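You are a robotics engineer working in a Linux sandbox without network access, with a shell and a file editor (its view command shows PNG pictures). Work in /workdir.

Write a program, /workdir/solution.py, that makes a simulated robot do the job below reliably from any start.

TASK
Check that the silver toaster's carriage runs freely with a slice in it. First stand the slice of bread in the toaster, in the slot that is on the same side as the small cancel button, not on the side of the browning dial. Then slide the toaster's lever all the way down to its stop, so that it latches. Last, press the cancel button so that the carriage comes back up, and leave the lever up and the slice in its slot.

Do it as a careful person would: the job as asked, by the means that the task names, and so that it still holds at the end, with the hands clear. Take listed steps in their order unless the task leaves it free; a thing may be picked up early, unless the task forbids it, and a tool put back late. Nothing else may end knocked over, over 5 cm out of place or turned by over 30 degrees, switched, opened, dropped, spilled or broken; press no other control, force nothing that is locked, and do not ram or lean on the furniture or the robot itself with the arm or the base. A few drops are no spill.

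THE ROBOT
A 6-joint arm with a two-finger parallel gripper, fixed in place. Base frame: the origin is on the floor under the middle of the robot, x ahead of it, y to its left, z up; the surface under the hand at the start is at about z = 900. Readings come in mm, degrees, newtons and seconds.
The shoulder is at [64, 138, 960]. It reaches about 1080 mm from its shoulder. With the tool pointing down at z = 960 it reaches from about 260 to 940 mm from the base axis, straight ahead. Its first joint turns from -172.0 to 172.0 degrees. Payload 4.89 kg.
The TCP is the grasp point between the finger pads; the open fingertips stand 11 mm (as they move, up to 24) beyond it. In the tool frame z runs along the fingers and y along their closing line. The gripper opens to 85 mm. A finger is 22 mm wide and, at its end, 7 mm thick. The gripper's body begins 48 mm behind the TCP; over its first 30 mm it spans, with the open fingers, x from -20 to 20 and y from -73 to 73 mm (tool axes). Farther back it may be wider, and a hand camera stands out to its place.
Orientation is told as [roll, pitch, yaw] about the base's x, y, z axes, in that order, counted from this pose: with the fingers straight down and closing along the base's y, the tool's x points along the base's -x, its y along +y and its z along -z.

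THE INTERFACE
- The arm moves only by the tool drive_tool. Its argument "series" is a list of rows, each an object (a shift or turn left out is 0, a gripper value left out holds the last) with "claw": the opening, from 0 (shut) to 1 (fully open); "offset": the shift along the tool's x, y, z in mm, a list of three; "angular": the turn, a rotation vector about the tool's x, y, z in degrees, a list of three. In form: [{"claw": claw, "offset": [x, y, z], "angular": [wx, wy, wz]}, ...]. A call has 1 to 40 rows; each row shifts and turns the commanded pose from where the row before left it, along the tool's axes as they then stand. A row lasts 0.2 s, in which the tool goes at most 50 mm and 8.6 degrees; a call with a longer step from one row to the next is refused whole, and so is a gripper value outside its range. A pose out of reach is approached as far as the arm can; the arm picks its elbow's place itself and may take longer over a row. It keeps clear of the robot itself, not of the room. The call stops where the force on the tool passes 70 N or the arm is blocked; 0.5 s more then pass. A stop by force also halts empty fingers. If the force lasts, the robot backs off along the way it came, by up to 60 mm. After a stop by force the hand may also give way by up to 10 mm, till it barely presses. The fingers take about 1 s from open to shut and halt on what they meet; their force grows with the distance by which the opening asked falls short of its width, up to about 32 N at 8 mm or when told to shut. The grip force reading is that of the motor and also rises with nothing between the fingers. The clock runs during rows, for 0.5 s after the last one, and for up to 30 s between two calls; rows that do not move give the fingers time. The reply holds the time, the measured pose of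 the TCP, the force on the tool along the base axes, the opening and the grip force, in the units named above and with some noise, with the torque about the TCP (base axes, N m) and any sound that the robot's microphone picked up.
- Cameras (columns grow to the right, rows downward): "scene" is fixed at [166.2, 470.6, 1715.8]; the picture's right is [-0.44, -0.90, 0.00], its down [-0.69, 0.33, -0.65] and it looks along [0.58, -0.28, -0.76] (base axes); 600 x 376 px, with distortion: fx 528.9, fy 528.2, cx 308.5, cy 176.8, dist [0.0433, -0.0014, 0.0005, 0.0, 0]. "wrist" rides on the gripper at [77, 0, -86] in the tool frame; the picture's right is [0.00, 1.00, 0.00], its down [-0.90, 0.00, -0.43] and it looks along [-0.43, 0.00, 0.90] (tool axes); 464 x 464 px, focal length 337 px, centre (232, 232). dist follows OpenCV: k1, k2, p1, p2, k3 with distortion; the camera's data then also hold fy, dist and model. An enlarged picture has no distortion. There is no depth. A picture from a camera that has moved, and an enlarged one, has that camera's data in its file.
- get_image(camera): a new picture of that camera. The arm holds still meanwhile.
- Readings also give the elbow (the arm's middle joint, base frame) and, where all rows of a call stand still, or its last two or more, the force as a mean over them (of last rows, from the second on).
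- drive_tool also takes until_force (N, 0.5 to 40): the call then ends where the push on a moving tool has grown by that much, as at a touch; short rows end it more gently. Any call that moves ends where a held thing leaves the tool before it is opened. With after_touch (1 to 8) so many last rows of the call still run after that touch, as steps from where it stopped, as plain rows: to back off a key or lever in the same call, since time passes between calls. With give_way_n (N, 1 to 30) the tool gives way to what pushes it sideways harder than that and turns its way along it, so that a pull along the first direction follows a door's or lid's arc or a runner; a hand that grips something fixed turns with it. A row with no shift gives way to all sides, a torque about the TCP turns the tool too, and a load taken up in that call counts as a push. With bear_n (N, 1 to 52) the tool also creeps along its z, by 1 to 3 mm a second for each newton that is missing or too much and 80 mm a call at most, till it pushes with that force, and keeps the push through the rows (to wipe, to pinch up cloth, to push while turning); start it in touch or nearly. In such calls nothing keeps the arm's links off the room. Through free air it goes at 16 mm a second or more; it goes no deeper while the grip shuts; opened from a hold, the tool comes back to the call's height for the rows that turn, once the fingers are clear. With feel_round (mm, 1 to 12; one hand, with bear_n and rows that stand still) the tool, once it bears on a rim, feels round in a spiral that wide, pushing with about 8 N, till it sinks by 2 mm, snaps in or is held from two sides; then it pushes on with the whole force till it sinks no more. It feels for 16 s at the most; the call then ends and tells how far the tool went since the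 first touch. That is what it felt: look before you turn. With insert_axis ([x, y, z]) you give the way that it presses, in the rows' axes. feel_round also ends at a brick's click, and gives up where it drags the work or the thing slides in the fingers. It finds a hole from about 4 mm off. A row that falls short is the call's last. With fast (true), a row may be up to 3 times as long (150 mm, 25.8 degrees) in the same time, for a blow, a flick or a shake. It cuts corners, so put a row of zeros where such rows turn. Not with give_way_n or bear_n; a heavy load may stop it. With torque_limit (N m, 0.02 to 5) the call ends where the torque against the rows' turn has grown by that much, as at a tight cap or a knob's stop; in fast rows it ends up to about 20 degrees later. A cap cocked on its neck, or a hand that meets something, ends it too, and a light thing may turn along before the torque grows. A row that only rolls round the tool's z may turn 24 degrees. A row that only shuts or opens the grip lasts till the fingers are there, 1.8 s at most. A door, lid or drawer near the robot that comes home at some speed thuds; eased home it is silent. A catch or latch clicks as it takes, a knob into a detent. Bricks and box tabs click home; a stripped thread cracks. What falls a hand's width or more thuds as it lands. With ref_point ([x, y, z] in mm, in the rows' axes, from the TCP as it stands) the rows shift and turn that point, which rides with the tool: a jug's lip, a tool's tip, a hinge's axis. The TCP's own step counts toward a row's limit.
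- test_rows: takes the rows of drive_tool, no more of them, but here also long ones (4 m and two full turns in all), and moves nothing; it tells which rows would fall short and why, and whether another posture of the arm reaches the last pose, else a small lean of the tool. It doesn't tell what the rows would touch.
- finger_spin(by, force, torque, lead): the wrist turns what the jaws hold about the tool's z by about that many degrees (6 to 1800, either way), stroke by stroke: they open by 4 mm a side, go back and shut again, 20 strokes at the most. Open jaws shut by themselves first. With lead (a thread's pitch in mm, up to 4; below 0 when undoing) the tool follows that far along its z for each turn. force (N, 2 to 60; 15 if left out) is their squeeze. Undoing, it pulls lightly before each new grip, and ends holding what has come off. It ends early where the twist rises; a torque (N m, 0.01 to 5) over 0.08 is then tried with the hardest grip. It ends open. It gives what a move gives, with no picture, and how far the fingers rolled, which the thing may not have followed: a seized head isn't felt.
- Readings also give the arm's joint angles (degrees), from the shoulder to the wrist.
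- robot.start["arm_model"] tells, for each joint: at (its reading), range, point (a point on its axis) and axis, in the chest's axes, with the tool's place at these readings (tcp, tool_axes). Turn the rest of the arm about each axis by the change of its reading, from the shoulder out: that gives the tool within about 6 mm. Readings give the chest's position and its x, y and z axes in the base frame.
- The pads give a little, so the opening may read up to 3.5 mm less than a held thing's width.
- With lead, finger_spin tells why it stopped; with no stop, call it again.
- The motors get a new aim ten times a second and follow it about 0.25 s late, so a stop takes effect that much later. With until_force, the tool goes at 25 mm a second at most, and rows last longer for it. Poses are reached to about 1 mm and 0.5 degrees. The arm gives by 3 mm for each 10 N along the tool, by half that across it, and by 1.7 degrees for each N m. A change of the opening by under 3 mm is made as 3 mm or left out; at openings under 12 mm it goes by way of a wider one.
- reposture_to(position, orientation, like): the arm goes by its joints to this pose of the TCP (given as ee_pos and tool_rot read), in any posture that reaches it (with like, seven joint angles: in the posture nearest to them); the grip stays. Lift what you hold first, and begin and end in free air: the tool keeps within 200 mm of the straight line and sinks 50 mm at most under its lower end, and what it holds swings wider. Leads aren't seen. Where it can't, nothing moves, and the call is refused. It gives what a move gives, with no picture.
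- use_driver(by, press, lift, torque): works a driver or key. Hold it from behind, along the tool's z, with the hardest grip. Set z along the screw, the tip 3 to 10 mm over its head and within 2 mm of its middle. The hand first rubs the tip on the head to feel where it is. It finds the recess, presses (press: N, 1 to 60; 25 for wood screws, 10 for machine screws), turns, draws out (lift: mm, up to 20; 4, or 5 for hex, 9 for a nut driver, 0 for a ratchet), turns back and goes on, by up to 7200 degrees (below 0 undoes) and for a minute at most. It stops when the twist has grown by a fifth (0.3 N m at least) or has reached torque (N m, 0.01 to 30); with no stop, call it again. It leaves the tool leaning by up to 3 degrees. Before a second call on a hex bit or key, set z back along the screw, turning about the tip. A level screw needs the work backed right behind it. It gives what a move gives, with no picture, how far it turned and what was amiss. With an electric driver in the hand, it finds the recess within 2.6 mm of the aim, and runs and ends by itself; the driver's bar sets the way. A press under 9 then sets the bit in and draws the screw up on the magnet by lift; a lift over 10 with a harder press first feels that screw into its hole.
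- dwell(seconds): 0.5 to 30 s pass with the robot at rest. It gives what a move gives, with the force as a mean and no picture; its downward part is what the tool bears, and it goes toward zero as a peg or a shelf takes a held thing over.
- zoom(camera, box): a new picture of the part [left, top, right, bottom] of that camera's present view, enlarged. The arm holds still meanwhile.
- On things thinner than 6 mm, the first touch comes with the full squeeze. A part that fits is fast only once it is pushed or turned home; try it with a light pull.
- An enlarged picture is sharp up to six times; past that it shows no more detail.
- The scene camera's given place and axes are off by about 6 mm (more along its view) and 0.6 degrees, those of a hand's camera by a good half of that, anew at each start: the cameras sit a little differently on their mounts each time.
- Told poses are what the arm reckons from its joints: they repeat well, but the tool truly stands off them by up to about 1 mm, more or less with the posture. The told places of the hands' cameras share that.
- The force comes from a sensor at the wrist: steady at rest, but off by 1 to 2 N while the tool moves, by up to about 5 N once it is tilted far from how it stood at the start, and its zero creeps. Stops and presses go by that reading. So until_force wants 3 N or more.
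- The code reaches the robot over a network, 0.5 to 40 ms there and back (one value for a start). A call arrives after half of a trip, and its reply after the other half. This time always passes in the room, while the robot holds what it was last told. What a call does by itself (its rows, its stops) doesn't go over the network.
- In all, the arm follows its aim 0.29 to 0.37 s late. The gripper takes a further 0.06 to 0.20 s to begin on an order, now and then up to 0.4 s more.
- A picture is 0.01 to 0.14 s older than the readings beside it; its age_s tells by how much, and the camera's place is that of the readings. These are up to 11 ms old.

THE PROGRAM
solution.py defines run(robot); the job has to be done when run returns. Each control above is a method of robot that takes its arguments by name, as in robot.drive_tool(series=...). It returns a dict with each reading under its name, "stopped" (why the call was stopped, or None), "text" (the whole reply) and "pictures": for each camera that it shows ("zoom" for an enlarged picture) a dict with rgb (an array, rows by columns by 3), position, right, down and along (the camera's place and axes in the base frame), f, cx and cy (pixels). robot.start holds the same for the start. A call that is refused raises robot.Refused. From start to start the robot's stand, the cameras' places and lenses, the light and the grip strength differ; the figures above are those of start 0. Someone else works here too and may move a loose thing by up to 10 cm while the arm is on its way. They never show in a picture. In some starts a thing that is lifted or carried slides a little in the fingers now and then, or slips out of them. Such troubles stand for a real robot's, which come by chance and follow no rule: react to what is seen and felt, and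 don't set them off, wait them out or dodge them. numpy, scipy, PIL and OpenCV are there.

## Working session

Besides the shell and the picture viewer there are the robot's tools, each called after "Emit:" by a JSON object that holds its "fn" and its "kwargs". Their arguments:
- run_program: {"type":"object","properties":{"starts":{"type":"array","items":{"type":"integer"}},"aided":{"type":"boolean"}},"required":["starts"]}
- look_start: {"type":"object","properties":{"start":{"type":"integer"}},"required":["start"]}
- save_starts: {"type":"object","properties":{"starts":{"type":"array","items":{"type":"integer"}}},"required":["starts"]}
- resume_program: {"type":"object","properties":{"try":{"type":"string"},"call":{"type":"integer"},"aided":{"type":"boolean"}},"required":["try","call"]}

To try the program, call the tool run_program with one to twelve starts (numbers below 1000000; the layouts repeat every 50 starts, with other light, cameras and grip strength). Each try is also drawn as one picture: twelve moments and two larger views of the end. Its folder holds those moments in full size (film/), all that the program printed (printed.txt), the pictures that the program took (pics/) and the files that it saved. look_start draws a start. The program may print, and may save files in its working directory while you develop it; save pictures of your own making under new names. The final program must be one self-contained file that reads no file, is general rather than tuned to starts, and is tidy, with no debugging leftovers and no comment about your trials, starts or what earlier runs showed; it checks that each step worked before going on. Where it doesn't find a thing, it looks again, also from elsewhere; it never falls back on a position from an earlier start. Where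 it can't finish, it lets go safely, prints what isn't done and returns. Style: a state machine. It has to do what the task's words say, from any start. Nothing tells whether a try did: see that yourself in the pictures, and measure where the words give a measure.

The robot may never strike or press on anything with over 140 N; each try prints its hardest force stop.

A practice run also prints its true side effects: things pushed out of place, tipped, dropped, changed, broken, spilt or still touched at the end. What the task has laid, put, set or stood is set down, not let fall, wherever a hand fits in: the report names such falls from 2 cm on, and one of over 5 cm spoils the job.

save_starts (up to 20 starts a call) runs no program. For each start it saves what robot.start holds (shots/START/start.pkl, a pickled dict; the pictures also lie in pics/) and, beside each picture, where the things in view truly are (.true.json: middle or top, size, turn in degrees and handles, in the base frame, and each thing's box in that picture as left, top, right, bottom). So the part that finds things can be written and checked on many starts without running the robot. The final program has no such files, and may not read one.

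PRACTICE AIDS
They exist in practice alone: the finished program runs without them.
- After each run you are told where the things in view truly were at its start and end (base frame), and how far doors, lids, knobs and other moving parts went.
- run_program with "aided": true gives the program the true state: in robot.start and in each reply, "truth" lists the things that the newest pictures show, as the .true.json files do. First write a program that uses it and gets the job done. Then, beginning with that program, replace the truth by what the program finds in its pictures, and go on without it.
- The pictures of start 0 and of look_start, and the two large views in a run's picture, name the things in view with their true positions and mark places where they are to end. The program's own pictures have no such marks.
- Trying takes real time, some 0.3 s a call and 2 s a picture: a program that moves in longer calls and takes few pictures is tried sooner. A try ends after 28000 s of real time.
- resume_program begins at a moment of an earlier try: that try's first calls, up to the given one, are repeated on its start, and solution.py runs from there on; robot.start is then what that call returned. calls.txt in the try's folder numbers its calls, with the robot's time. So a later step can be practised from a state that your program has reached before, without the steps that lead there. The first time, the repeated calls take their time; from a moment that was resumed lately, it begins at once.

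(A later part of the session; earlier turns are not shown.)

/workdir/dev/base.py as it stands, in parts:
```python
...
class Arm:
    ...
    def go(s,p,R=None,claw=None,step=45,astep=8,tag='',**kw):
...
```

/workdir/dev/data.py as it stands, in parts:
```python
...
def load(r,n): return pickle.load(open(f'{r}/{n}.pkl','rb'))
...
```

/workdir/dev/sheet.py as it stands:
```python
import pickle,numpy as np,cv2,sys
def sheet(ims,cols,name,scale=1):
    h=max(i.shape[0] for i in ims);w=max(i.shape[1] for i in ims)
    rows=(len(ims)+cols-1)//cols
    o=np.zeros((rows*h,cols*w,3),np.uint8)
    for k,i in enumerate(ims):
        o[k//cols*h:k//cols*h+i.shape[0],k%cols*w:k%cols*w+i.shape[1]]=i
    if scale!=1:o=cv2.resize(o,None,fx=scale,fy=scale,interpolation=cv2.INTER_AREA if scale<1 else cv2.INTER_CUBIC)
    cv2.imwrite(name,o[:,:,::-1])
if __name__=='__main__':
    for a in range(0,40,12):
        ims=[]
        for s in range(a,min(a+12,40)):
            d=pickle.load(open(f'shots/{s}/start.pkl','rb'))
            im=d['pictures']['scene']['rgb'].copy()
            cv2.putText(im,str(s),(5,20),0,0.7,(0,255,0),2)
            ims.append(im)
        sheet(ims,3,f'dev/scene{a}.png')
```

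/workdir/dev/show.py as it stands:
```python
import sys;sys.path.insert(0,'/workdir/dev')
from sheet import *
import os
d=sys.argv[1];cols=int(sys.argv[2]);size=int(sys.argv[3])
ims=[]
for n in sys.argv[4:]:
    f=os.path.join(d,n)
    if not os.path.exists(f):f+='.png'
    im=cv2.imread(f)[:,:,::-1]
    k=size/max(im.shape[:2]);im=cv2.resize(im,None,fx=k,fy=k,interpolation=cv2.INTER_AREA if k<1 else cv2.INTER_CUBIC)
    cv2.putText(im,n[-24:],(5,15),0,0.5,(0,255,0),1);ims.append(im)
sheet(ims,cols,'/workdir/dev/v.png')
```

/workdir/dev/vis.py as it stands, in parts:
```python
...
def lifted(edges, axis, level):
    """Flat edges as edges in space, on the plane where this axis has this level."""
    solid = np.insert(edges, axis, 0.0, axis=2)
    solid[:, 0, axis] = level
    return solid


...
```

Create /workdir/dev/sol.py:
```python
"""Stands the slice in the toaster's cancel-side slot, latches the lever and releases it with the cancel button.

The slice is too wide for the jaws, so it is slid over the plate's rim and pinched there by its faces.
Things are found by fitting the edges of their shapes to the pictures. Units are mm, degrees and newtons.
A pose on the counter is (x, y, bearing); a point on a thing is (ahead, left, z) from its middle.
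"""
from collections import Counter
from enum import Enum, auto

import cv2
import numpy as np
from scipy.spatial.transform import Rotation

UP = np.array([0.0, 0.0, 1.0])
COUNTER = 900.0

# The toaster. Its face carries the lever, and below it the button and the dial, one on each side.
FACE = 135.0
SLOT_TOP = COUNTER + 190
SLOT_SIDE = 28.3
CARRIAGE = COUNTER + 120
KNOB_UP = COUNTER + 163
KNOB_DOWN = KNOB_UP - 76
CONTROL_SIDE = 30.0
CONTROL_HEIGHT = COUNTER + 38

# The plate and the slice. The crumb's outline runs from the slice's flat end to its round end.
PLATE_RADIUS = 100.0
WELL_RADIUS = 66.0
WELL = COUNTER + 7
RIM_TOP = COUNTER + 20
SLICE_TOP = WELL + 12
CRUST = 2.5
HALF_CRUMB = [(53.5, 38), (50, 44), (42, 47), (-12, 46), (-25, 50), (-35, 51.5), (-46.5, 44), (-53, 29), (-56, 10)]

# The hand, and how it takes the slice.
FULL_OPENING = 85.0
HALF_FINGER = 11.0
PUSH_OPENING = 45.0
PINCH_OPENING = 38.0
HOLD_OPENING = 9.5
OVERHANG = 23.0
CARRY_LEAN = 25.0
CARRY_TWIST = 5.0
CARRY_HEIGHT = SLOT_TOP + 125


# ---------------------------------------------------------------- geometry

def sind(degrees):
    return np.sin(np.radians(degrees))


def cosd(degrees):
    return np.cos(np.radians(degrees))


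def heading(bearing):
    """Level unit vectors at these bearings."""
    return np.stack([cosd(bearing), sind(bearing), np.zeros(np.shape(bearing))], axis=-1)


def place(poses, points):
    """The base-frame places of points on a thing, one row for each of its poses."""
    poses = np.atleast_2d(poses)
    ahead, left = heading(poses[:, 2])[:, None], heading(poses[:, 2] + 90)[:, None]
    middle = np.c_[poses[:, :2], np.zeros(len(poses))][:, None]
    return middle + points[:, :1] * ahead + points[:, 1:2] * left + points[:, 2:] * UP


def at(pose, ahead, left, z):
    return place(pose, np.array([[ahead, left, z]], float))[0, 0]


def relative(pose, points):
    """How far base-frame points lie ahead and to the left of a pose."""
    return (points[..., :2] - pose[:2]) @ heading(pose[2] + np.array([0, 90]))[:, :2].T


def table(*axes):
    return np.stack(np.meshgrid(*axes, indexing="ij"), axis=-1).reshape(-1, len(axes))


def tool_axes(along, camera_side):
    """The tool's rotation matrix with its fingers along a direction and its camera toward a side."""
    y = np.cross(along, camera_side)
    axes = np.column_stack([np.cross(y, along), y, along])
    return axes / np.linalg.norm(axes, axis=0)


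def leaning(bearing, lean):
    """The tool pointing down, with its wrist and camera leaning toward a bearing."""
    return tool_axes(-cosd(lean) * UP - sind(lean) * heading(bearing), heading(bearing))


def fingertip(opening):
    """How far the fingertips stand beyond the TCP; they swing on links as the jaws close."""
    return 11 + 0.94 * (np.sqrt(57.15 ** 2 - (opening / 2 - 4.9) ** 2) - 43)


def plate_surface(radius):
    return np.interp(radius, (WELL_RADIUS, PLATE_RADIUS), (WELL, RIM_TOP))


# ---------------------------------------------------------------- shapes, as rows of (point, outward normal)

def outline(corners, spacing):
    """The edges of a counter-clockwise polygon."""
    corners = np.asarray(corners, float)
    edges = []
    for a, b in zip(corners, np.roll(corners, -1, axis=0)):
        length = np.linalg.norm(b - a)
        count = max(1, round(length / spacing))
        normal = np.array([b[1] - a[1], a[0] - b[0]]) / length
        edges += [(a + (b - a) * (i + 0.5) / count, normal) for i in range(count)]
    return np.array(edges)


def rectangle(x0, x1, y0, y1, spacing):
    """The edges of a long rectangle, with its ends sampled more densely than its sides."""
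    corners = [(x0, y0), (x1, y0), (x1, y1), (x0, y1)]
    length = int(x1 - x0 < y1 - y0)
    sides, ends = outline(corners, spacing), outline(corners, spacing / 3)
    return np.vstack([sides[abs(sides[:, 1, length]) < 0.5], ends[abs(ends[:, 1, length]) > 0.5]])


def circle(radius, count):
    normals = heading(np.arange(count) * 360 / count)[:, :2]
    return np.stack([normals * radius, normals], axis=1)


def on_plane(axis, level, *parts):
    """Flat edges as edges in space, on the plane where this axis has this level."""
    edges = np.insert(np.vstack(parts), axis, 0.0, axis=2)
    edges[:, 0, axis] = level
    return edges


SLOTS = on_plane(2, SLOT_TOP, rectangle(-82, 82, 12, 44.5, 9), rectangle(-82, 82, -44.5, -12, 9))
RIM = on_plane(2, RIM_TOP, circle(PLATE_RADIUS - 0.5, 72))
CRUMB = on_plane(2, SLICE_TOP, outline(HALF_CRUMB + [(a, -b) for a, b in HALF_CRUMB[::-1]], 5))
FINGER_STRIPS = on_plane(0, HALF_FINGER, rectangle(44, 49.2, -27, 7, 1.5), rectangle(-49.2, -44, -27, 7, 1.5))


# ---------------------------------------------------------------- seeing

def soft_sign(difference, size, scale):
    return np.nan_to_num(difference / np.hypot(size, scale))


class View:
    """A picture with its camera, to be sampled at points in space."""

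    def __init__(self, picture, mount_error=(0.0, 0.0, 0.0)):
        self.axes = np.array([picture[key] for key in ("right", "down", "along")], float)
        self.origin = np.asarray(picture["position"], float) + np.asarray(mount_error) @ self.axes
        self.focal = np.array([picture["f"], picture.get("fy", picture["f"])])
        self.centre = np.array([picture["cx"], picture["cy"]]) - 0.5
        self.dist = picture.get("dist")
        rgb = np.asarray(picture["rgb"], np.float32) + 14
        light = np.log(rgb.mean(axis=2))
        self.layers = {"light": light, "dark": -light, "crust": np.log(rgb[..., 0] / rgb[..., 2])}

    def project(self, points):
        local = (points - self.origin) @ self.axes.T
        depth = np.maximum(local[..., 2], 1.0)
        x, y = np.clip(local[..., 0] / depth, -1.3, 1.3), np.clip(local[..., 1] / depth, -1.3, 1.3)
        if self.dist is not None:
            k1, k2, p1, p2, k3 = self.dist
            r2 = x * x + y * y
            gain = 1 + r2 * (k1 + r2 * (k2 + r2 * k3))
            x, y = (x * gain + 2 * p1 * x * y + p2 * (r2 + 2 * x * x),
                    y * gain + p1 * (r2 + 2 * y * y) + 2 * p2 * x * y)
        return np.stack([x, y], axis=-1) * self.focal + self.centre

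    def sample(self, layer, points):
        """The layer's values at rows of points; NaN outside the picture."""
        pixels = self.project(points).astype(np.float32)
        return cv2.remap(self.layers[layer], pixels, None, cv2.INTER_LINEAR, borderValue=np.nan)

    def rise(self, layer, inner, outer):
        """For each row of point pairs, how clearly the layer rises from inner to outer: -1 to 1."""
        difference = self.sample(layer, outer) - self.sample(layer, inner)
        return soft_sign(difference, difference, 0.25).mean(axis=1)

    def sweep(self, layer, edges, bearings, widen=0, cell=3.0):
        """The pose anywhere in reach at which the layer rises best across a level shape's edges, and its score."""
        xs, ys = np.arange(0, 1150, cell), np.arange(-700, 1000, cell)
        plane = self.sample(layer, table(xs, ys, edges[0, 0, 2]).reshape(len(xs), len(ys), 3))
        plane = cv2.GaussianBlur(cv2.dilate(plane, np.ones((2 * widen + 1,) * 2)), (5, 5), 0.8)
        slopes = np.gradient(plane)
        slopes = [soft_sign(slope, np.hypot(*slopes), 0.08) for slope in slopes]
        points = edges[:, 0] - edges[:, 1] * widen * cell
        half = int(np.linalg.norm(points[:, :2], axis=1).max() / cell) + 2
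        found = []
        for bearing in bearings:
            cells = np.rint(place((0, 0, bearing), points)[0] / cell).astype(int) + half
            normals = place((0, 0, bearing), edges[:, 1])[0] / len(edges)
            scores = 0
            for axis, slope in enumerate(slopes):
                kernel = np.zeros((2 * half + 1,) * 2, np.float32)
                np.add.at(kernel, (cells[:, 0], cells[:, 1]), normals[:, axis])
                scores = scores + cv2.filter2D(slope, -1, kernel, borderType=cv2.BORDER_CONSTANT)
            i, j = np.unravel_index(scores.argmax(), scores.shape)
            found.append((np.array([xs[i], ys[j], bearing], float), scores[i, j]))
        return max(found, key=lambda entry: entry[1])


def refine(score, guess, step, reach=4, rounds=4):
    """Coarse-to-fine grid search. score(candidates, gap) rates many candidates; the gap narrows from 1 to 0.5."""
    best, step, gap = np.array(guess, float), np.array(step, float), 1.0
    for _ in range(rounds):
        candidates = best + table(*[np.unique(np.arange(-reach, reach + 1) * size) for size in step])
        scores = score(candidates, gap)
        best, step, reach, gap = candidates[scores.argmax()], step / 2, 2, 0.5
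    return best, scores.max()


def fit_shape(view, layer, edges, guess, step):
    """The pose near the guess at which the layer rises best across a shape's edges, and its score."""
    def score(poses, gap):
        inner, outer = (place(poses, edges[:, 0] + side * gap * edges[:, 1]) for side in (-2, 2))
        return view.rise(layer, inner, outer)
    return refine(score, guess, step)


def fit_slice(view, guess, lift_step):
    """The slice's pose, followed by how far its round end and its flat end are raised, and its score."""
    points, normals = CRUMB[:, 0], CRUMB[:, 1]
    share = (points[:, 0] - points[:, 0].min()) / np.ptp(points[:, 0])

    def score(poses, gap):
        lift = (np.outer(poses[:, 3], 1 - share) + np.outer(poses[:, 4], share))[..., None] * UP
        inner, outer = (place(poses, points + out * normals) + lift for out in (-2.4 * gap, 0.6 + 1.2 * gap))
        return view.rise("crust", inner, outer)
    return refine(score, guess, (2, 2, 2, lift_step, lift_step), reach=3)


def fit_mount_error(picture, mount_position, mount_axes):
    """How far the hand camera sits off its told place, seen from the open fingers' light strips, and the score."""
    view = View(picture)
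    to_base = mount_axes.T @ view.axes
    points, normals = view.origin + (FINGER_STRIPS[:, 0] - mount_position) @ to_base, FINGER_STRIPS[:, 1] @ to_base

    def score(errors, gap):
        seen = points - (errors @ view.axes)[:, None]
        return view.rise("dark", seen - 1.2 * gap * normals, seen + 1.2 * gap * normals)
    return refine(score, np.zeros(3), (1.2, 1.2, 1.6), reach=9, rounds=5)


def knob_height(view, toaster):
    """The height of the lever knob's top, or NaN where no knob shows."""
    across = (-13, -10, -7, 7, 10, 13)
    edges = [((5, b, 0), (0, 0, 1)) for b in across] + [((26, b, -12), (0, 0, -1)) for b in across]
    edges += [((a, side * 16, -4), (0, side, 0)) for a in (10, 15, 20) for side in (-1, 1)]
    points, normals = np.array(edges, float).transpose(1, 0, 2)
    heights = np.arange(KNOB_DOWN - 12, KNOB_UP + 15)
    inner, outer = (place(toaster, points + (FACE, 0, 0) + out * normals) + heights[:, None, None] * UP
                    for out in (-3, 3))
    scores = view.rise("light", inner, outer)
    return heights[scores.argmax()] if scores.max() > 0.5 else np.nan


def cancel_side(view, toaster):
    """The side of the smaller of the two dark controls on the face: 1 is left, -1 right, 0 unclear."""
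    heights = CONTROL_HEIGHT + np.arange(-14, 12)
    face = np.median(view.sample("light", place(toaster, table(FACE, np.arange(-10, 11), heights))))
    area = {}
    for side in (-1, 1):
        patch = table(FACE + 3, side * CONTROL_SIDE + np.arange(-16, 17), heights)
        area[side] = np.sum(view.sample("light", place(toaster, patch)) < face - 0.35)
    side = min(area, key=area.get)
    return side if 60 < area[side] < 0.7 * area[-side] else 0


def crust_in_slot(view, toaster, side):
    """Whether a strip of crust shows along the mouth of the slot on this side."""
    mouth = table(np.arange(-80, 80, 2), side * np.arange(5, 55), SLOT_TOP)
    colour = view.sample("crust", place(toaster, mouth))
    return np.mean(colour > np.median(colour) + 0.35) > 0.04


def hanging_corner(view, position, rotation):
    """How far below and to the left of the grip the held slice's near crust ends, or None with no slice there."""
    down = rotation @ (sind(CARRY_LEAN), 0, cosd(CARRY_LEAN))
    ahead = rotation @ (cosd(CARRY_LEAN), 0, -sind(CARRY_LEAN))
    drops, across = np.arange(20, 160.0), np.arange(-30, 30.1, 0.5)
    points = position + 34 * ahead + drops[:, None, None] * down + across[:, None] * np.cross(ahead, down)
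    colour = view.sample("crust", points)
    crust = (colour > np.nanmedian(colour) + 0.4).astype(np.uint8)
    _, labels = cv2.connectedComponents(cv2.morphologyEx(crust, cv2.MORPH_OPEN, np.ones((5, 9))))
    at_fingers = labels[:25, abs(across) < 12]
    if not at_fingers.any():
        return None
    rows, columns = np.nonzero(labels == np.bincount(at_fingers[at_fingers > 0]).argmax())
    return drops[rows.max()], across[columns[rows > rows.max() - 20]].mean()


# ---------------------------------------------------------------- moving

class Trouble(Exception):
    """A step went wrong in a way that the job cannot make up for."""


class Arm:
    """Moves the tool through poses, each a (position, rotation matrix), and keeps the latest readings."""

    FINGERS_DOWN = np.diag([-1.0, 1.0, -1.0])

    def __init__(self, robot):
        self.robot = robot
        self.readings = robot.start
        model = robot.start["arm_model"]
        self.shoulder = np.asarray(robot.start["chest position"], float) + model["point"][0]
        camera = View(robot.start["pictures"]["wrist"])
        self.mount_position = (camera.origin - self.position) @ self.rotation
        self.mount_axes = camera.axes @ self.rotation

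    @property
    def position(self):
        return np.array(self.readings["ee_pos"], float)

    @property
    def rotation(self):
        return Rotation.from_euler("xyz", self.readings["tool_rot"], degrees=True).as_matrix() @ self.FINGERS_DOWN

    def viewpoint(self, target, bearing, lean, distance):
        """The pose from which the hand camera looks down at a target, standing off toward a bearing."""
        along = -cosd(lean) * UP - sind(lean) * heading(bearing)
        right = np.cross(along, heading(bearing)) / cosd(lean)
        rotation = np.column_stack([right, np.cross(along, right), along]) @ self.mount_axes
        return target - distance * along - rotation @ self.mount_position, rotation

    def rows(self, path, step=45.0, turn=8.0):
        rows = []
        for (start, begin), (end, finish) in zip([(self.position, self.rotation)] + list(path), path):
            spin = Rotation.from_matrix(begin.T @ finish).as_rotvec(degrees=True)
            count = int(max(np.linalg.norm(end - start) / step, np.linalg.norm(spin) / turn)) + 1
            for i in range(count):
                axes = begin @ Rotation.from_rotvec(spin * i / count, degrees=True).as_matrix()
                rows.append({"offset": ((end - start) @ axes / count).tolist(), "angular": (spin / count).tolist()})
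        return rows

    def is_at(self, pose):
        turn = Rotation.from_matrix(self.rotation.T @ pose[1]).magnitude()
        return np.linalg.norm(self.position - pose[0]) < 5 and np.degrees(turn) < 3

    def reaches(self, *path):
        return "would fall short" not in self.robot.test_rows(series=self.rows(path, 1000, 90))

    def attempt(self, *path, step=45.0, turn=8.0, opening=None, **guard):
        """Follows straight legs through the poses; tells whether the tool got to the last one unhindered."""
        rows = self.rows(path, step, turn)
        if opening is not None:
            rows[0]["claw"] = opening / FULL_OPENING
        for first in range(0, len(rows), 40):
            self.readings = self.robot.drive_tool(series=rows[first:first + 40], **guard)
            if self.readings["stopped"]:
                return False
        return self.is_at(path[-1])

    def move(self, *path, **options):
        if not self.attempt(*path, **options):
            raise Trouble(f"the arm fell short of a pose ({self.readings['stopped'] or 'out of reach'})")

    def back_off(self, shift, **options):
        return self.attempt((self.position + shift, self.rotation), **options)

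    def travel(self, pose, opening=FULL_OPENING):
        """Goes through free air, swinging wide of the robot's body if need be; tells whether it got there."""
        outward = (self.position - self.shoulder) * (1, 1, 0)
        outward /= np.linalg.norm(outward)
        for detour in (None, 120 * outward, 220 * outward, 80 * UP):
            path = [pose] if detour is None else [(self.position + detour, self.rotation), pose]
            if self.reaches(*path) and self.attempt(*path, opening=opening):
                return True
        return False

    def grip(self, opening):
        self.readings = self.robot.drive_tool(series=[{"claw": opening / FULL_OPENING}])
        self.readings = self.robot.drive_tool(series=[{}, {}])


# ---------------------------------------------------------------- the job

class State(Enum):
    FIND_TOASTER = auto()
    CHECK_TOASTER = auto()
    FIND_PLATE = auto()
    INSPECT_SLICE = auto()
    SLIDE_SLICE = auto()
    PINCH_SLICE = auto()
    LIFT_SLICE = auto()
    INSERT_SLICE = auto()
    LATCH_LEVER = auto()
    PRESS_CANCEL = auto()
    DONE = auto()


class Job:
    """The state machine. Each state is the method of its name, which returns the next state."""

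    VISITS = {State.CHECK_TOASTER: 14, State.INSPECT_SLICE: 16, State.SLIDE_SLICE: 8}
    USUAL_VISITS = 4

    def __init__(self, robot):
        self.robot = robot
        self.arm = Arm(robot)
        self.mount_errors = []
        self.toaster = self.plate = self.slice = None
        self.side = 0
        self.way_back = []
        self.inserted = self.latched = self.cancelled = False

    def run(self):
        state, visits = State.FIND_TOASTER, Counter()
        try:
            while state is not State.DONE:
                visits[state] += 1
                if visits[state] > self.VISITS.get(state, self.USUAL_VISITS):
                    raise Trouble(f"too many attempts at {state.name}")
                state = getattr(self, state.name.lower())()
            print("Done: the slice stands in the cancel-side slot; the lever latched and came back up on cancel.")
        except (Trouble, self.robot.Refused) as reason:
            self.give_up(reason)

    def give_up(self, reason):
        steps = {"standing the slice in its slot": self.inserted, "latching the lever": self.latched,
                 "releasing the lever with the cancel button": self.cancelled}
        undone = [step for step, done in steps.items() if not done] or ["the final check"]
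        print(f"Stopped: {reason}. Not done: {'; '.join(undone)}.")
        if self.way_back:
            self.put_back()
        if self.arm.position[2] < SLOT_TOP + 100:
            self.arm.back_off(-60 * self.arm.rotation[:, 2], step=15, until_force=15)
            self.arm.back_off(80 * UP, step=15, until_force=15)

    # ---- looking

    def look(self):
        """A view from the hand camera, whose mount is measured anew whenever the fingers are wide open."""
        picture = self.robot.get_image(camera="wrist")["pictures"]["wrist"]
        if self.arm.readings["grip_width"] > FULL_OPENING - 1:
            error, score = fit_mount_error(picture, self.arm.mount_position, self.arm.mount_axes)
            if score > 0.6:
                self.mount_errors.append(error)
        return View(picture, np.median(self.mount_errors or [np.zeros(3)], axis=0))

    def overview(self):
        return View(self.robot.get_image(camera="scene")["pictures"]["scene"])

    def survey(self):
        """Views of the counter: the present one, then more from several places of the arm."""
        yield self.overview()
        for bearing in (10, -30, 50):
            target = self.arm.shoulder * (1, 1, 0) + 750 * heading(bearing) + (COUNTER + 100) * UP
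            if self.arm.travel(self.arm.viewpoint(target, bearing + 180, 40, 500)):
                yield self.look()
                yield self.overview()

    def spot_toaster(self, view):
        """The toaster's pose in a view, with the end toward the robot as its face, or None."""
        pose, score = view.sweep("light", SLOTS, range(0, 180, 5))
        if relative(pose, self.arm.shoulder)[0] < 0:
            pose[2] += 180
        return pose if score > 0.6 else None

    def face_toaster(self):
        """Looks at the toaster's top and face and measures its pose; returns the view, or None if it isn't there."""
        for _ in range(3):
            if not self.arm.travel(self.arm.viewpoint(at(self.toaster, 110, 0, CARRIAGE), self.toaster[2], 42, 380)):
                return None
            view = self.look()
            pose, score = fit_shape(view, "light", SLOTS, self.toaster, (1.5, 1.5, 1))
            if score > 0.55:
                self.toaster = pose
                return view
            pose = self.spot_toaster(view)
            if pose is None:
                return None
            self.toaster = pose
        return None

    def face_plate(self, distance):
        """Looks at the plate and measures its pose; returns the view, or None if it isn't there."""
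        for _ in range(3):
            aim = self.plate
            if not self.arm.travel(self.arm.viewpoint(at(aim, 25, 0, RIM_TOP), aim[2], 30, distance)):
                return None
            view = self.look()
            pose, score = view.sweep("dark", RIM, [self.toaster[2]])
            if score < 0.6:
                return None
            self.plate = fit_shape(view, "dark", RIM, pose, (1.5, 1.5, 0))[0]
            if np.linalg.norm(self.plate[:2] - aim[:2]) < 40:
                return view
        return None

    def slice_stayed(self, least):
        """Whether the slice still shows where it was measured."""
        pose, score = fit_slice(self.look(), self.slice, 0)
        return score > least and np.linalg.norm(pose[:2] - self.slice[:2]) < 7

    def lane(self):
        """The slice's axis toward the toaster's front: its pose at the plate's rim, and the slice's ends on it."""
        bearing = self.slice[2] + 90 * round((self.toaster[2] - self.slice[2]) / 90)
        axis = np.r_[self.slice[:2], bearing]
        ahead, left = relative(axis, self.plate)
        rim = ahead + np.sqrt(max(PLATE_RADIUS ** 2 - left ** 2, 0))
        lane = np.r_[at(axis, rim, 0, 0)[:2], bearing]
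        span = relative(lane, place(self.slice, CRUMB[:, 0])[0])[:, 0]
        return lane, span.min() - CRUST, span.max() + CRUST

    def put_back(self):
        """Lays the held slice back where it was taken, and withdraws."""
        taken, approach, *lifted = self.way_back
        self.way_back = []
        self.arm.attempt(*lifted[::-1], taken, step=15, turn=6, until_force=15)
        self.arm.grip(PINCH_OPENING)
        self.arm.attempt(approach, (approach[0] + 120 * UP, approach[1]), step=15)

    # ---- states

    def find_toaster(self):
        for view in self.survey():
            self.toaster = self.spot_toaster(view)
            close = None if self.toaster is None else self.face_toaster()
            self.side = self.side or (close and cancel_side(close, self.toaster))
            if close and self.side:
                return State.CHECK_TOASTER
        raise Trouble("the toaster and its controls were not found")

    def check_toaster(self):
        """Decides from the slots and the lever, as they show now, what is left to do."""
        view = self.face_toaster()
        knob = knob_height(view, self.toaster) if view else np.nan
        if np.isnan(knob):
            return State.FIND_TOASTER
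        if knob < KNOB_DOWN + 25:
            self.latched, self.cancelled = self.inserted, False
            return State.PRESS_CANCEL
        if knob < KNOB_UP - 12:
            raise Trouble("the carriage sticks part way")
        self.inserted = crust_in_slot(view, self.toaster, self.side)
        if not self.inserted:
            self.latched = self.cancelled = False
            return State.FIND_PLATE
        return State.DONE if self.latched and self.cancelled else State.LATCH_LEVER

    def find_plate(self):
        for view in self.survey():
            self.plate, score = view.sweep("dark", RIM, [self.toaster[2]])
            if score > 0.5 and self.face_plate(430):
                return State.INSPECT_SLICE
        raise Trouble("the plate was not found")

    def inspect_slice(self):
        view = self.face_plate(280)
        if view is None:
            return State.FIND_PLATE
        pose, _ = view.sweep("crust", CRUMB, np.arange(0, 360, 7.5), widen=1)
        ends = place(pose, np.array([[-55.0, 0, 0], [55.0, 0, 0]]))[0]
        lifts = np.interp(np.linalg.norm(relative(self.plate, ends), axis=1), (WELL_RADIUS, 125), (0, 20))
        self.slice, score = fit_slice(view, np.r_[pose, lifts], 4)
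        if score < 0.45:
            raise Trouble("the slice was not found")
        _, _, overhang = self.lane()
        return State.SLIDE_SLICE if overhang < OVERHANG - 5 else State.PINCH_SLICE

    def slide_slice(self):
        """Pushes the slice by its far crust till its near end juts out over the plate's rim."""
        lane, back, front = self.lane()
        rotation = leaning(lane[2], 20)
        tip = rotation @ (HALF_FINGER, 0, fingertip(PUSH_OPENING))

        def tips_at(ahead, clearance):
            corners = np.array([at(lane, ahead, side * (PUSH_OPENING / 2 + 7), 0) for side in (-1, 1)])
            floor = plate_surface(np.linalg.norm(relative(self.plate, corners), axis=1).max())
            return at(lane, ahead, 0, floor + clearance) - tip, rotation

        start, end = back - 7, back + 3.5 + OVERHANG - front
        self.arm.move(tips_at(start, 65), opening=PUSH_OPENING)
        if self.slice_stayed(0.22) and self.arm.attempt(tips_at(start, 4), step=10, until_force=6):
            stroke = [tips_at(ahead, 4.5) for ahead in np.linspace(start, end, int((end - start) / 5) + 2)[1:]]
            self.arm.attempt(*stroke, until_force=10)
        self.arm.back_off(90 * UP - 6 * heading(lane[2]), step=20)
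        return State.INSPECT_SLICE

    def pinch_slice(self):
        """Slips one finger under the jutting end, from the front and a little aside, and shuts the other on it."""
        lane, _, _ = self.lane()
        outward = heading(lane[2] - CARRY_LEAN)
        rotation = tool_axes(-cosd(30) * outward - sind(30) * UP, np.cross(outward, UP))
        upward = rotation[:, 1] * np.sign(rotation[2, 1])

        def lower_tip_at(shift, opening=PINCH_OPENING):
            tip = at(lane, 4.5, -18, RIM_TOP - 7) + shift
            return tip + upward * opening / 2 - rotation[:, 2] * fingertip(opening), rotation

        above, before = lower_tip_at(45 * outward + 90 * UP), lower_tip_at(45 * outward)
        self.arm.move(above, opening=PINCH_OPENING)
        if not self.slice_stayed(0.36):
            return State.INSPECT_SLICE
        if (self.arm.attempt(before, step=10, until_force=8)
                and self.arm.attempt(lower_tip_at(0), lower_tip_at(12 * UP), step=5, until_force=8)):
            taken = lower_tip_at(12 * UP, 14)
            self.arm.move(taken, opening=14, step=4)
            self.arm.grip(HOLD_OPENING)
            if self.arm.readings["grasp_force"] > 0.35:
                self.way_back = [taken, lower_tip_at(45 * outward + 6 * UP)]
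                return State.LIFT_SLICE
            self.arm.grip(PINCH_OPENING)
        self.arm.back_off(45 * outward, step=10)
        self.arm.move(above, step=20)
        return State.INSPECT_SLICE

    def lift_slice(self):
        """Rears the slice up on its far end, lifts it hanging, and turns it in line with the slots."""
        lane, back, _ = self.lane()
        pivot = at(lane, back + 8, 0, WELL + 3)
        tilt = Rotation.from_rotvec(-30 * heading(lane[2] + 90), degrees=True).as_matrix()
        reared = pivot + tilt @ (self.arm.position - pivot) + 9 * UP, tilt @ self.arm.rotation
        hanging = at(lane, back + 8, -25, WELL + 153), leaning(lane[2] - 90, CARRY_LEAN)
        turned = at(lane, back + 28, -25, CARRY_HEIGHT), leaning(self.toaster[2] - CARRY_TWIST, CARRY_LEAN)
        self.way_back += [reared, hanging, turned]
        self.arm.move(reared, hanging, step=15, turn=6)
        self.arm.move(turned, step=25)
        if hanging_corner(self.look(), self.arm.position, self.arm.rotation) is None:
            self.way_back = []
            return State.CHECK_TOASTER
        return State.INSERT_SLICE

    def insert_slice(self):
        """Lines the hanging slice up with the slot, lowers it onto the carriage and lets go."""
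        def over_slot(aside, height):
            return (at(self.toaster, 30, self.side * SLOT_SIDE + aside, height),
                    leaning(self.toaster[2] - CARRY_TWIST, CARRY_LEAN))

        self.arm.move(over_slot(0, CARRY_HEIGHT), step=30)
        view = self.look()
        corner = hanging_corner(view, self.arm.position, self.arm.rotation)
        if corner is None:
            self.way_back = []
            return State.CHECK_TOASTER
        pose, score = fit_shape(view, "light", SLOTS, self.toaster, (1.5, 1.5, 1))
        if score < 0.45:
            pose = self.spot_toaster(view)
            pose = self.spot_toaster(self.overview()) if pose is None else pose
            if pose is None:
                raise Trouble("the slots no longer show")
            self.toaster = pose
            return State.INSERT_SLICE
        self.toaster = pose
        drop, left = corner
        aside = np.clip((34 * sind(CARRY_TWIST) - left) / 2, -8, 8)
        rest = CARRIAGE + np.clip(drop + 15, 105, 150)
        if not self.arm.attempt(over_slot(aside, CARRY_HEIGHT), over_slot(aside, rest), step=5, until_force=5):
            self.arm.move(over_slot(aside, CARRY_HEIGHT), step=10)
            return State.INSERT_SLICE
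        self.arm.grip(34)
        self.way_back = []
        self.arm.back_off(60 * UP + 30 * heading(self.toaster[2]), step=25)
        return State.CHECK_TOASTER

    def latch_lever(self):
        """Presses the knob down with the shut fingertips till its stop is felt."""
        rotation = leaning(self.toaster[2], 18)

        def tips_at(height, ahead=20):
            return at(self.toaster, FACE + ahead, 0, height) - rotation[:, 2] * fingertip(0), rotation

        self.arm.move(tips_at(KNOB_UP + 22), opening=0)
        if abs(knob_height(self.look(), self.toaster) - KNOB_UP) < 15:
            for _ in range(2):
                self.arm.attempt(tips_at(KNOB_DOWN - 7), step=5, until_force=9)
                if self.arm.position[2] < tips_at(KNOB_DOWN + 4)[0][2]:
                    break
        self.arm.move(tips_at(KNOB_UP + 30, 35))
        return State.CHECK_TOASTER

    def press_cancel(self):
        """Presses the button with the lower edge of the shut fingertips till its stop is felt."""
        rotation = leaning(self.toaster[2], 52)
        tip = rotation @ (-HALF_FINGER, 0, fingertip(0))

        def tips_at(ahead, rise=0):
            return at(self.toaster, FACE + ahead, self.side * CONTROL_SIDE, CONTROL_HEIGHT + rise) - tip, rotation

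        self.arm.move(tips_at(95, 130), tips_at(75, 52), opening=0)
        if self.arm.attempt(tips_at(20), step=10, until_force=10):
            self.arm.attempt(tips_at(-5), step=2, until_force=7)
            self.cancelled = True
        self.arm.move(tips_at(30), tips_at(75, 52), tips_at(95, 130))
        return State.CHECK_TOASTER


def run(robot):
    Job(robot).run()
```

```text
New file created successfully at /workdir/dev/sol.py
```

```bash
cd /workdir; cat > dev/trace.py <<'E'


# ======== dev tracing (not part of the final program)
import pickle as _pk
np.set_printoptions(precision=1, suppress=True, linewidth=220)
_log = open("log.txt", "w")
def _say(*a):
    print(*a, file=_log, flush=True)
def _fmt(x):
    if isinstance(x, (tuple, list)): return "(" + ", ".join(_fmt(y) for y in x) + ")"
    if isinstance(x, (float, np.floating)): return "%.2f" % x
    return str(x)
def _wrap(owner, name):
    f = owner[name] if isinstance(owner, dict) else getattr(owner, name)
    def g(*a, **k):
        r = f(*a, **k); _say("   ", name, *[x for x in a if isinstance(x, str)], _fmt(r)); return r
    owner.__setitem__(name, g) if isinstance(owner, dict) else setattr(owner, name, g)
for _n in ("fit_shape", "fit_slice", "fit_mount_error", "knob_height", "cancel_side", "crust_in_slot", "hanging_corner"):
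    _wrap(globals(), _n)
_wrap(View, "sweep"); _wrap(Job, "lane")
class _Spy:
    def __init__(s, r): s.r = r; s.start = r.start; s.Refused = r.Refused; s.n = 0; s.k = 0; s.last = r.start; s.state = ""
    def __getattr__(s, name):
        def call(**k):
            r = getattr(s.r, name)(**k); s.n += 1
            if name == "get_image":
                P = dict(r["pictures"][k["camera"]]); P["state0"] = {a: b for a, b in s.last.items() if a != "pictures"}
                P["state"] = {a: b for a, b in r.items() if a != "pictures"}
                s.k += 1; fn = "p%02d" % s.k; _pk.dump(P, open(fn + ".pkl", "wb")); cv2.imwrite(fn + ".png", P["rgb"][:, :, ::-1]); _say("  #%d" % s.n, fn, k["camera"])
            elif name == "test_rows":
                if "would fall short" in r: _say("  #%d" % s.n, r["text"])
            else:
                s.last = r
                _say("  #%d" % s.n, "t", r["time_s"], np.array(r["ee_pos"]), "F", np.array(r["contact_force"]), "w", r["grip_width"], r["grasp_force"], np.round(r["joint angles"]).astype(int).tolist(), r["stopped"] or "", r.get("heard", ""), *[a for a in r if "reach" in a])
            return r
        return call
_seq = []
def _state(name):
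    f = getattr(Job, name)
    def g(self):
        _say(name.upper()); _seq.append(name[:3] + name.split("_")[1][0].upper()); return f(self)
    setattr(Job, name, g)
for _s in State:
    if _s is not State.DONE: _state(_s.name.lower())
def run(robot):
    Job(_Spy(robot)).run(); print(" ".join(_seq))
E
cat dev/sol.py dev/trace.py > solution.py; python3 -c "import ast;ast.parse(open('solution.py').read())"; python3 - <<'E'
import pickle
S=pickle.load(open('/workdir/shots/0/start.pkl','rb'));print(S['arm_model'])
E
```

```text
{'at': [-1.58, -19.91, 0.0, 82.77, 62.78, 90.07, -1.56], 'range': [[-170.0, 170.0], [-95.0, 112.0], [0.0, 0.0], [2.0, 164.0], [-66.0, 273.0], [-170.0, 170.0], [-175.0, 175.0]], 'point': [[60.0, 0.0, 0.0], [63.8, 137.9, 0.0], [63.8, 137.9, 0.0], [-84.5, 11.0, 399.6], [264.2, 1.4, 578.4], [267.7, 128.3, 578.4], [367.5, 125.5, 478.3]], 'axis': [[0.0, 0.0, 1.0], [0.0275, 0.9996, 0.0], [0.0, 0.0, 0.0], [0.0275, 0.9996, 0.0], [-0.0275, -0.9996, 0.0], [-0.9996, 0.0275, 0.0014], [-0.0014, -0.0012, -1.0]], 'slides': [False, False, False, False, False, False, False], 'tcp': [367.3, 125.3, 336.2], 'tool_axes': [[-1.0, 0.0004, 0.0014], [0.0004, 1.0, -0.0012], [-0.0014, -0.0012, -1.0]]}
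```

Emit:
{"fn": "run_program", "kwargs": {"starts": [110,200,201]}}

```text
start 110: the program ran to its end; ended at 92 s after 69 calls; force stops 0; side effects: none; picture: runs/013_start110/film.png
truly, at the start (base frame, mm): slice of bread middle [820.0, 183.0, 913.0]; toaster lever middle [708.0, 439.0, 1026.0], slid to -0.0 (shut 0.0, open 76.0); toaster cancel button middle [612.0, 386.0, 938.0], slid to -0.0 (shut 0.0, open 2.0)
truly, at the end (base frame, mm): toaster lever middle [708.0, 439.0, 951.0], slid to 75.4 (shut 0.0, open 76.0); toaster cancel button middle [612.0, 386.0, 938.0], slid to -0.0 (shut 0.0, open 2.0); kitchen scale tare button middle [434.0, 455.0, 919.0], slid to -0.0 (shut 0.0, open 2.0); kitchen scale middle [456.0, 555.0, 909.0], turned -45.0 degrees
truly, parts that move: toaster lever slides from 0 (shut) to 76 (open) mm: -0 at the start, -0 to 75.7 on the way, 75.4 at the end; toaster cancel button slides from 0 (shut) to 2 (open) mm: -0 at the start, -0 to -0 on the way, -0 at the end; toaster browning dial turns from 0 (shut) to 250 (open) degrees: 100 at the start, 100 to 100 on the way, 100 at the end; kitchen scale tare button slides from 0 (shut) to 2 (open) mm: -0 at the start, -0 to -0 on the way, -0 at the end; kettle lid turns from 0 (shut) to 82 (open) degrees: -0 at the start, -0 to -0 on the way, -0 at the end; kettle switch turns from 0 (shut) to 14 (open) degrees: 0 at the start, 0 to 0 on the way, 0 at the end
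Stopped: the toaster and its controls were not found. Not done: latching the lever; releasing the lever with the cancel button.
finT cheT finP insS sliS insS pinS lifS insS cheT latL cheT finT

start 200: the program ran to its end; ended at 84 s after 66 calls; force stops 0; side effects: none; picture: runs/013_start200/film.png
truly, at the start (base frame, mm): slice of bread middle [820.0, 183.0, 913.0]; toaster lever middle [708.0, 439.0, 1026.0], slid to -0.0 (shut 0.0, open 76.0); toaster cancel button middle [612.0, 386.0, 938.0], slid to -0.0 (shut 0.0, open 2.0); kitchen scale tare button middle [434.0, 455.0, 919.0], slid to -0.0 (shut 0.0, open 2.0)
truly, at the end (base frame, mm): toaster lever middle [708.0, 439.0, 951.0], slid to 75.4 (shut 0.0, open 76.0); toaster cancel button middle [612.0, 386.0, 938.0], slid to -0.0 (shut 0.0, open 2.0); kitchen scale tare button middle [434.0, 455.0, 919.0], slid to -0.0 (shut 0.0, open 2.0); kitchen scale middle [456.0, 555.0, 909.0], turned -45.0 degrees
truly, parts that move: toaster lever slides from 0 (shut) to 76 (open) mm: -0 at the start, -0 to 75.7 on the way, 75.4 at the end; toaster cancel button slides from 0 (shut) to 2 (open) mm: -0 at the start, -0 to -0 on the way, -0 at the end; kitchen scale tare button slides from 0 (shut) to 2 (open) mm: -0 at the start, -0 to -0 on the way, -0 at the end; toaster browning dial turns from 0 (shut) to 250 (open) degrees: 100 at the start, 100 to 100 on the way, 100 at the end; kettle lid turns from 0 (shut) to 82 (open) degrees: -0 at the start, -0 to -0 on the way, -0 at the end; kettle switch turns from 0 (shut) to 14 (open) degrees: 0 at the start, 0 to 0 on the way, 0 at the end
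Stopped: the toaster and its controls were not found. Not done: latching the lever; releasing the lever with the cancel button.
finT cheT finP insS sliS insS pinS lifS insS cheT latL cheT finT

start 201: the program ran to its end; ended at 82 s after 58 calls; force stops 0; side effects: none; picture: runs/013_start201/film.png
truly, at the start (base frame, mm): slice of bread middle [891.0, 112.0, 913.0]; toaster lever middle [778.0, 368.0, 1026.0], slid to -0.0 (shut 0.0, open 76.0); toaster cancel button middle [683.0, 315.0, 938.0], slid to -0.0 (shut 0.0, open 2.0)
truly, at the end (base frame, mm): slice of bread middle [795.0, 417.0, 1071.0]; toaster lever middle [779.0, 368.0, 1026.0], slid to -0.0 (shut 0.0, open 76.0); toaster cancel button middle [683.0, 315.0, 938.0], slid to -0.0 (shut 0.0, open 2.0); toaster browning dial middle [722.0, 270.0, 938.0], turned to 100.0 degrees (shut 0.0, open 250.0); toaster middle [800.0, 390.0, 995.0], turned -45.0 degrees; kitchen scale tare button middle [505.0, 385.0, 919.0], slid to -0.0 (shut 0.0, open 2.0); kitchen scale middle [527.0, 484.0, 909.0], turned -45.0 degrees; side plate middle [891.0, 113.0, 910.0], turned -45.0 degrees
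truly, parts that move: toaster lever slides from 0 (shut) to 76 (open) mm: -0 at the start, -0 to 75.6 on the way, -0 at the end; toaster cancel button slides from 0 (shut) to 2 (open) mm: -0 at the start, -0 to 2 on the way, -0 at the end; toaster browning dial turns from 0 (shut) to 250 (open) degrees: 100 at the start, 100 to 100 on the way, 100 at the end; kitchen scale tare button slides from 0 (shut) to 2 (open) mm: -0 at the start, -0 to -0 on the way, -0 at the end; kettle lid turns from 0 (shut) to 82 (open) degrees: -0 at the start, -0 to -0 on the way, -0 at the end; kettle switch turns from 0 (shut) to 14 (open) degrees: 0 at the start, 0 to 0 on the way, 0 at the end
Done: the slice stands in the cancel-side slot; the lever latched and came back up on cancel.
finT cheT finP insS sliS insS pinS lifS insS cheT latL cheT preC cheT
```

```bash
cd /workdir; cut -c1-170 runs/013_start200/log.txt | head -110; python3 dev/show.py runs/013_start200 3 600 p12 p13 p14
```

```text
FIND_TOASTER
  #1 p01 scene
    sweep light ([741. 446.  45.], 0.91)
  #3 t 2.9 [ 552.9  257.4 1243.1] F [0.6 0.  0.5] w 85.3 0.0 [9, -1, 0, 81, 93, 81, -34]  
  #4 p02 wrist
    fit_mount_error ([-2.1  3.6 -0.8], 0.92)
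    fit_shape light ([736.3 454.6 225.1], 0.36)
    sweep light ([729. 461.  45.], 0.93)
  #6 t 4.8 [ 541.5  271.7 1242.7] F [0.6 0.  0.6] w 85.3 0.1 [11, -2, 0, 83, 95, 81, -32]  
  #7 p03 wrist
    fit_mount_error ([-2.1  3.9 -1. ], 0.84)
    fit_shape light ([730.3 461.6 225.1], 0.89)
    cancel_side -1
CHECK_TOASTER
  #9 t 5.9 [ 541.7  272.9 1242.7] F [ 0.5 -0.1 -0.1] w 85.3 0.1 [11, -2, 0, 82, 94, 81, -33]  
  #10 p04 wrist
    fit_mount_error ([-2.1  3.9 -1. ], 0.86)
    fit_shape light ([730.5 461.8 225.2], 0.85)
    knob_height 1071.00
    crust_in_slot False
FIND_PLATE
  #11 p05 scene
    sweep dark ([828.  170.  225.2], 0.99)
  #13 t 8.3 [ 718.5   57.7 1214.3] F [0.4 0.2 0.3] w 85.3 0.1 [-8, 21, 0, 55, 79, 86, -53]  
  #14 p06 wrist
    fit_mount_error ([-2.   3.6 -0.8], 0.88)
    sweep dark ([822.  185.  225.2], 0.99)
    fit_shape dark ([821.6 183.5 225.2], 0.94)
INSPECT_SLICE
  #16 t 10.0 [ 764.9  125.6 1083.7] F [ 0.4 -0.3  0.2] w 85.3 0.1 [-2, 27, 0, 65, 96, 87, -47]  
  #17 p07 wrist
    fit_mount_error ([-2.1  3.6 -0.9], 0.93)
    sweep dark ([822.  185.  225.2], 0.99)
    fit_shape dark ([821.6 183.9 225.2], 0.97)
    sweep crust ([819. 182. 225.], 0.87)
    fit_slice ([820.8 183.5 225.8  -0.5  -1. ], 0.79)
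    lane ([751.6 112.5 225.8], -157.62, -43.12)
SLIDE_SLICE
    lane ([751.6 112.5 225.8], -157.62, -43.12)
  #18 t 13.2 [868.5 232.3 998.1] F [ 0.7 -0.8  0.4] w 45.2 0.0 [3, 41, 0, 60, 116, 77, -41]  
  #19 p08 wrist
    fit_slice ([821.2 183.  226.2  -0.5  -1. ], 0.38)
  #20 t 16.3 [869.2 233.  937.6] F [ 0.7 -0.3  0.9] w 45.2 0.0 [3, 43, 0, 66, 125, 76, -41]  
  #21 t 20.2 [814.9 177.7 934.7] F [1.4 0.1 0.2] w 45.2 0.0 [-1, 35, 0, 81, 130, 76, -46]  
  #22 t 21.9 [ 819.   181.4 1025.8] F [ 0.5 -0.2 -0.1] w 45.2 0.1 [-1, 31, 0, 72, 118, 76, -45]  
INSPECT_SLICE
  #24 t 23.1 [ 765.1  125.3 1083.5] F [ 0.2 -0.1  0. ] w 85.3 0.1 [-2, 27, 0, 65, 96, 86, -47]  
  #25 p09 wrist
    fit_mount_error ([-2.   3.6 -0.9], 0.94)
    sweep dark ([822.  185.  225.2], 0.82)
    fit_shape dark ([821.6 183.9 225.2], 0.80)
    sweep crust ([777. 137. 225.], 0.64)
    fit_slice ([777.5 137.2 225.8  -7.   21.2], 0.81)
    lane ([752.5 111.6 225.8], -94.31, 20.19)
PINCH_SLICE
    lane ([752.5 111.6 225.8], -94.31, 20.19)
  #26 t 28.8 [ 684.6  101.1 1030.6] F [ 0.8 -1.   1.9] w 38.4 0.1 [-14, 14, 0, 127, 195, 60, 71]  
  #27 p10 wrist
    fit_slice ([773.  137.5 225.8  -7.   21.2], 0.46)
  #28 t 33.1 [684.  101.1 940.4] F [ 0.3 -1.1  2.7] w 38.4 0.1 [-14, 27, 0, 130, 211, 60, 70]  
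  #29 t 36.4 [727.5 117.5 952.5] F [ 0.4 -1.2  2. ] w 38.4 0.1 [-11, 29, 0, 122, 206, 62, 72]  
  #30 t 37.9 [720.4 114.6 943.7] F [ 0.7 -1.   2.1] w 14.4 0.0 [-12, 29, 0, 123, 208, 62, 72]  
  #31 t 38.9 [720.4 114.6 943.7] F [ 0.9 -0.8  2.1] w 9.2 1.7 [-12, 29, 0, 123, 208, 62, 72]  
  #32 t 40.0 [720.4 114.6 943.7] F [ 0.6 -0.8  2.1] w 9.2 1.6 [-12, 29, 0, 123, 208, 62, 72]  
LIFT_SLICE
    lane ([752.5 111.6 225.8], -94.31, 20.19)
  #33 t 43.3 [ 794.4  191.2 1060.3] F [ 0.2 -1.6  0.6] w 9.2 1.2 [11, 30, 0, 70, 116, 110, 52]  
  #34 t 46.1 [ 781.7  176.6 1215.2] F [ 0.3 -0.1  0.1] w 9.2 1.2 [-2, 22, 0, 61, 102, 74, -40]  
  #35 p11 wrist
    hanging_corner (100.00, 5.61)
INSERT_SLICE
  #36 t 48.8 [ 689.   460.2 1214.3] F [ 0.5 -0.6 -0.2] w 9.2 1.2 [24, 26, 0, 57, 107, 83, -14]  
  #37 p12 wrist
    hanging_corner (101.00, 8.39)
    fit_shape light ([729.  458.4 225.1], 0.65)
  #38 t 53.0 [ 686.3  458.3 1135.7] F [0.7 0.  1.3] w 9.2 0.9 [24, 25, 0, 70, 119, 83, -14]  
  #39 t 54.2 [ 686.4  458.3 1135.7] F [0.4 0.  1. ] w 34.0 0.0 [24, 25, 0, 70, 119, 83, -15]  
  #40 t 55.3 [ 686.4  458.3 1135.7] F [0.7 0.  1. ] w 34.0 0.0 [24, 25, 0, 70, 119, 83, -15]  
  #41 t 56.6 [ 664.6  437.3 1195.5] F [1.1 0.1 0.6] w 34.0 0.0 [23, 20, 0, 68, 112, 83, -16]  
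CHECK_TOASTER
  #43 t 58.5 [ 540.6  270.4 1242.9] F [1.  0.1 0.4] w 85.3 0.1 [11, -2, 0, 82, 94, 81, -32]  
  #44 p13 wrist
    fit_mount_error ([-1.9  3.5 -0.9], 0.84)
    fit_shape light ([729.2 461.2 225.2], 0.73)
    knob_height 1071.00
    crust_in_slot True
LATCH_LEVER
  #45 t 60.3 [ 615.3  345.2 1107.9] F [ 0.7 -0.4  0.5] w 0.0 17.8 [17, 11, 0, 88, 116, 82, -27]  
  #46 p14 wrist
    knob_height 1062.00
  #47 t 65.3 [ 615.9  345.8 1011.6] F [0.5 0.1 2.3] w 0.0 32.2 [17, 15, 0, 98, 130, 82, -27] stopped in row 21: the force on the tool changed by as much as was asked; the
  #48 t 66.5 [ 604.3  335.7 1115.1] F [0.4 0.1 0.5] w 0.0 29.9 [16, 9, 0, 90, 115, 81, -28]  
CHECK_TOASTER
  #50 t 68.0 [ 542.3  271.  1242.7] F [ 0.7 -0.3 -0.1] w 85.3 0.0 [11, -2, 0, 82, 94, 81, -33]  
  #51 p15 wrist
    fit_mount_error ([-2.1  3.9 -1. ], 0.82)
    fit_shape light ([730.7 461.2 225.2], 0.43)
    sweep light ([732. 461.  45.], 0.44)
FIND_TOASTER
  #52 p16 scene
    sweep light ([714. 479. 135.], 0.44)
  #54 t 71.5 [ 577.    91.  1321.4] F [ 0.2 -0.3  0.4] w 85.3 0.1 [-7, -2, 0, 70, 82, 86, -16]  
  #55 p17 wrist
    fit_mount_error ([-2.2  3.6 -1.1], 0.92)
    sweep light ([831. 215.  40.], 0.51)
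  #56 p18 scene
    sweep light ([954. 215. 135.], 0.43)
  #58 t 75.7 [ 512.8 -262.6 1320. ] F [ 0.6 -0.4  1. ] w 85.3 0.1 [-47, -2, 0, 70, 82, 86, -17]  
  #59 p19 wrist
    fit_mount_error ([-2.2  2.5  0.5], 0.58)
```

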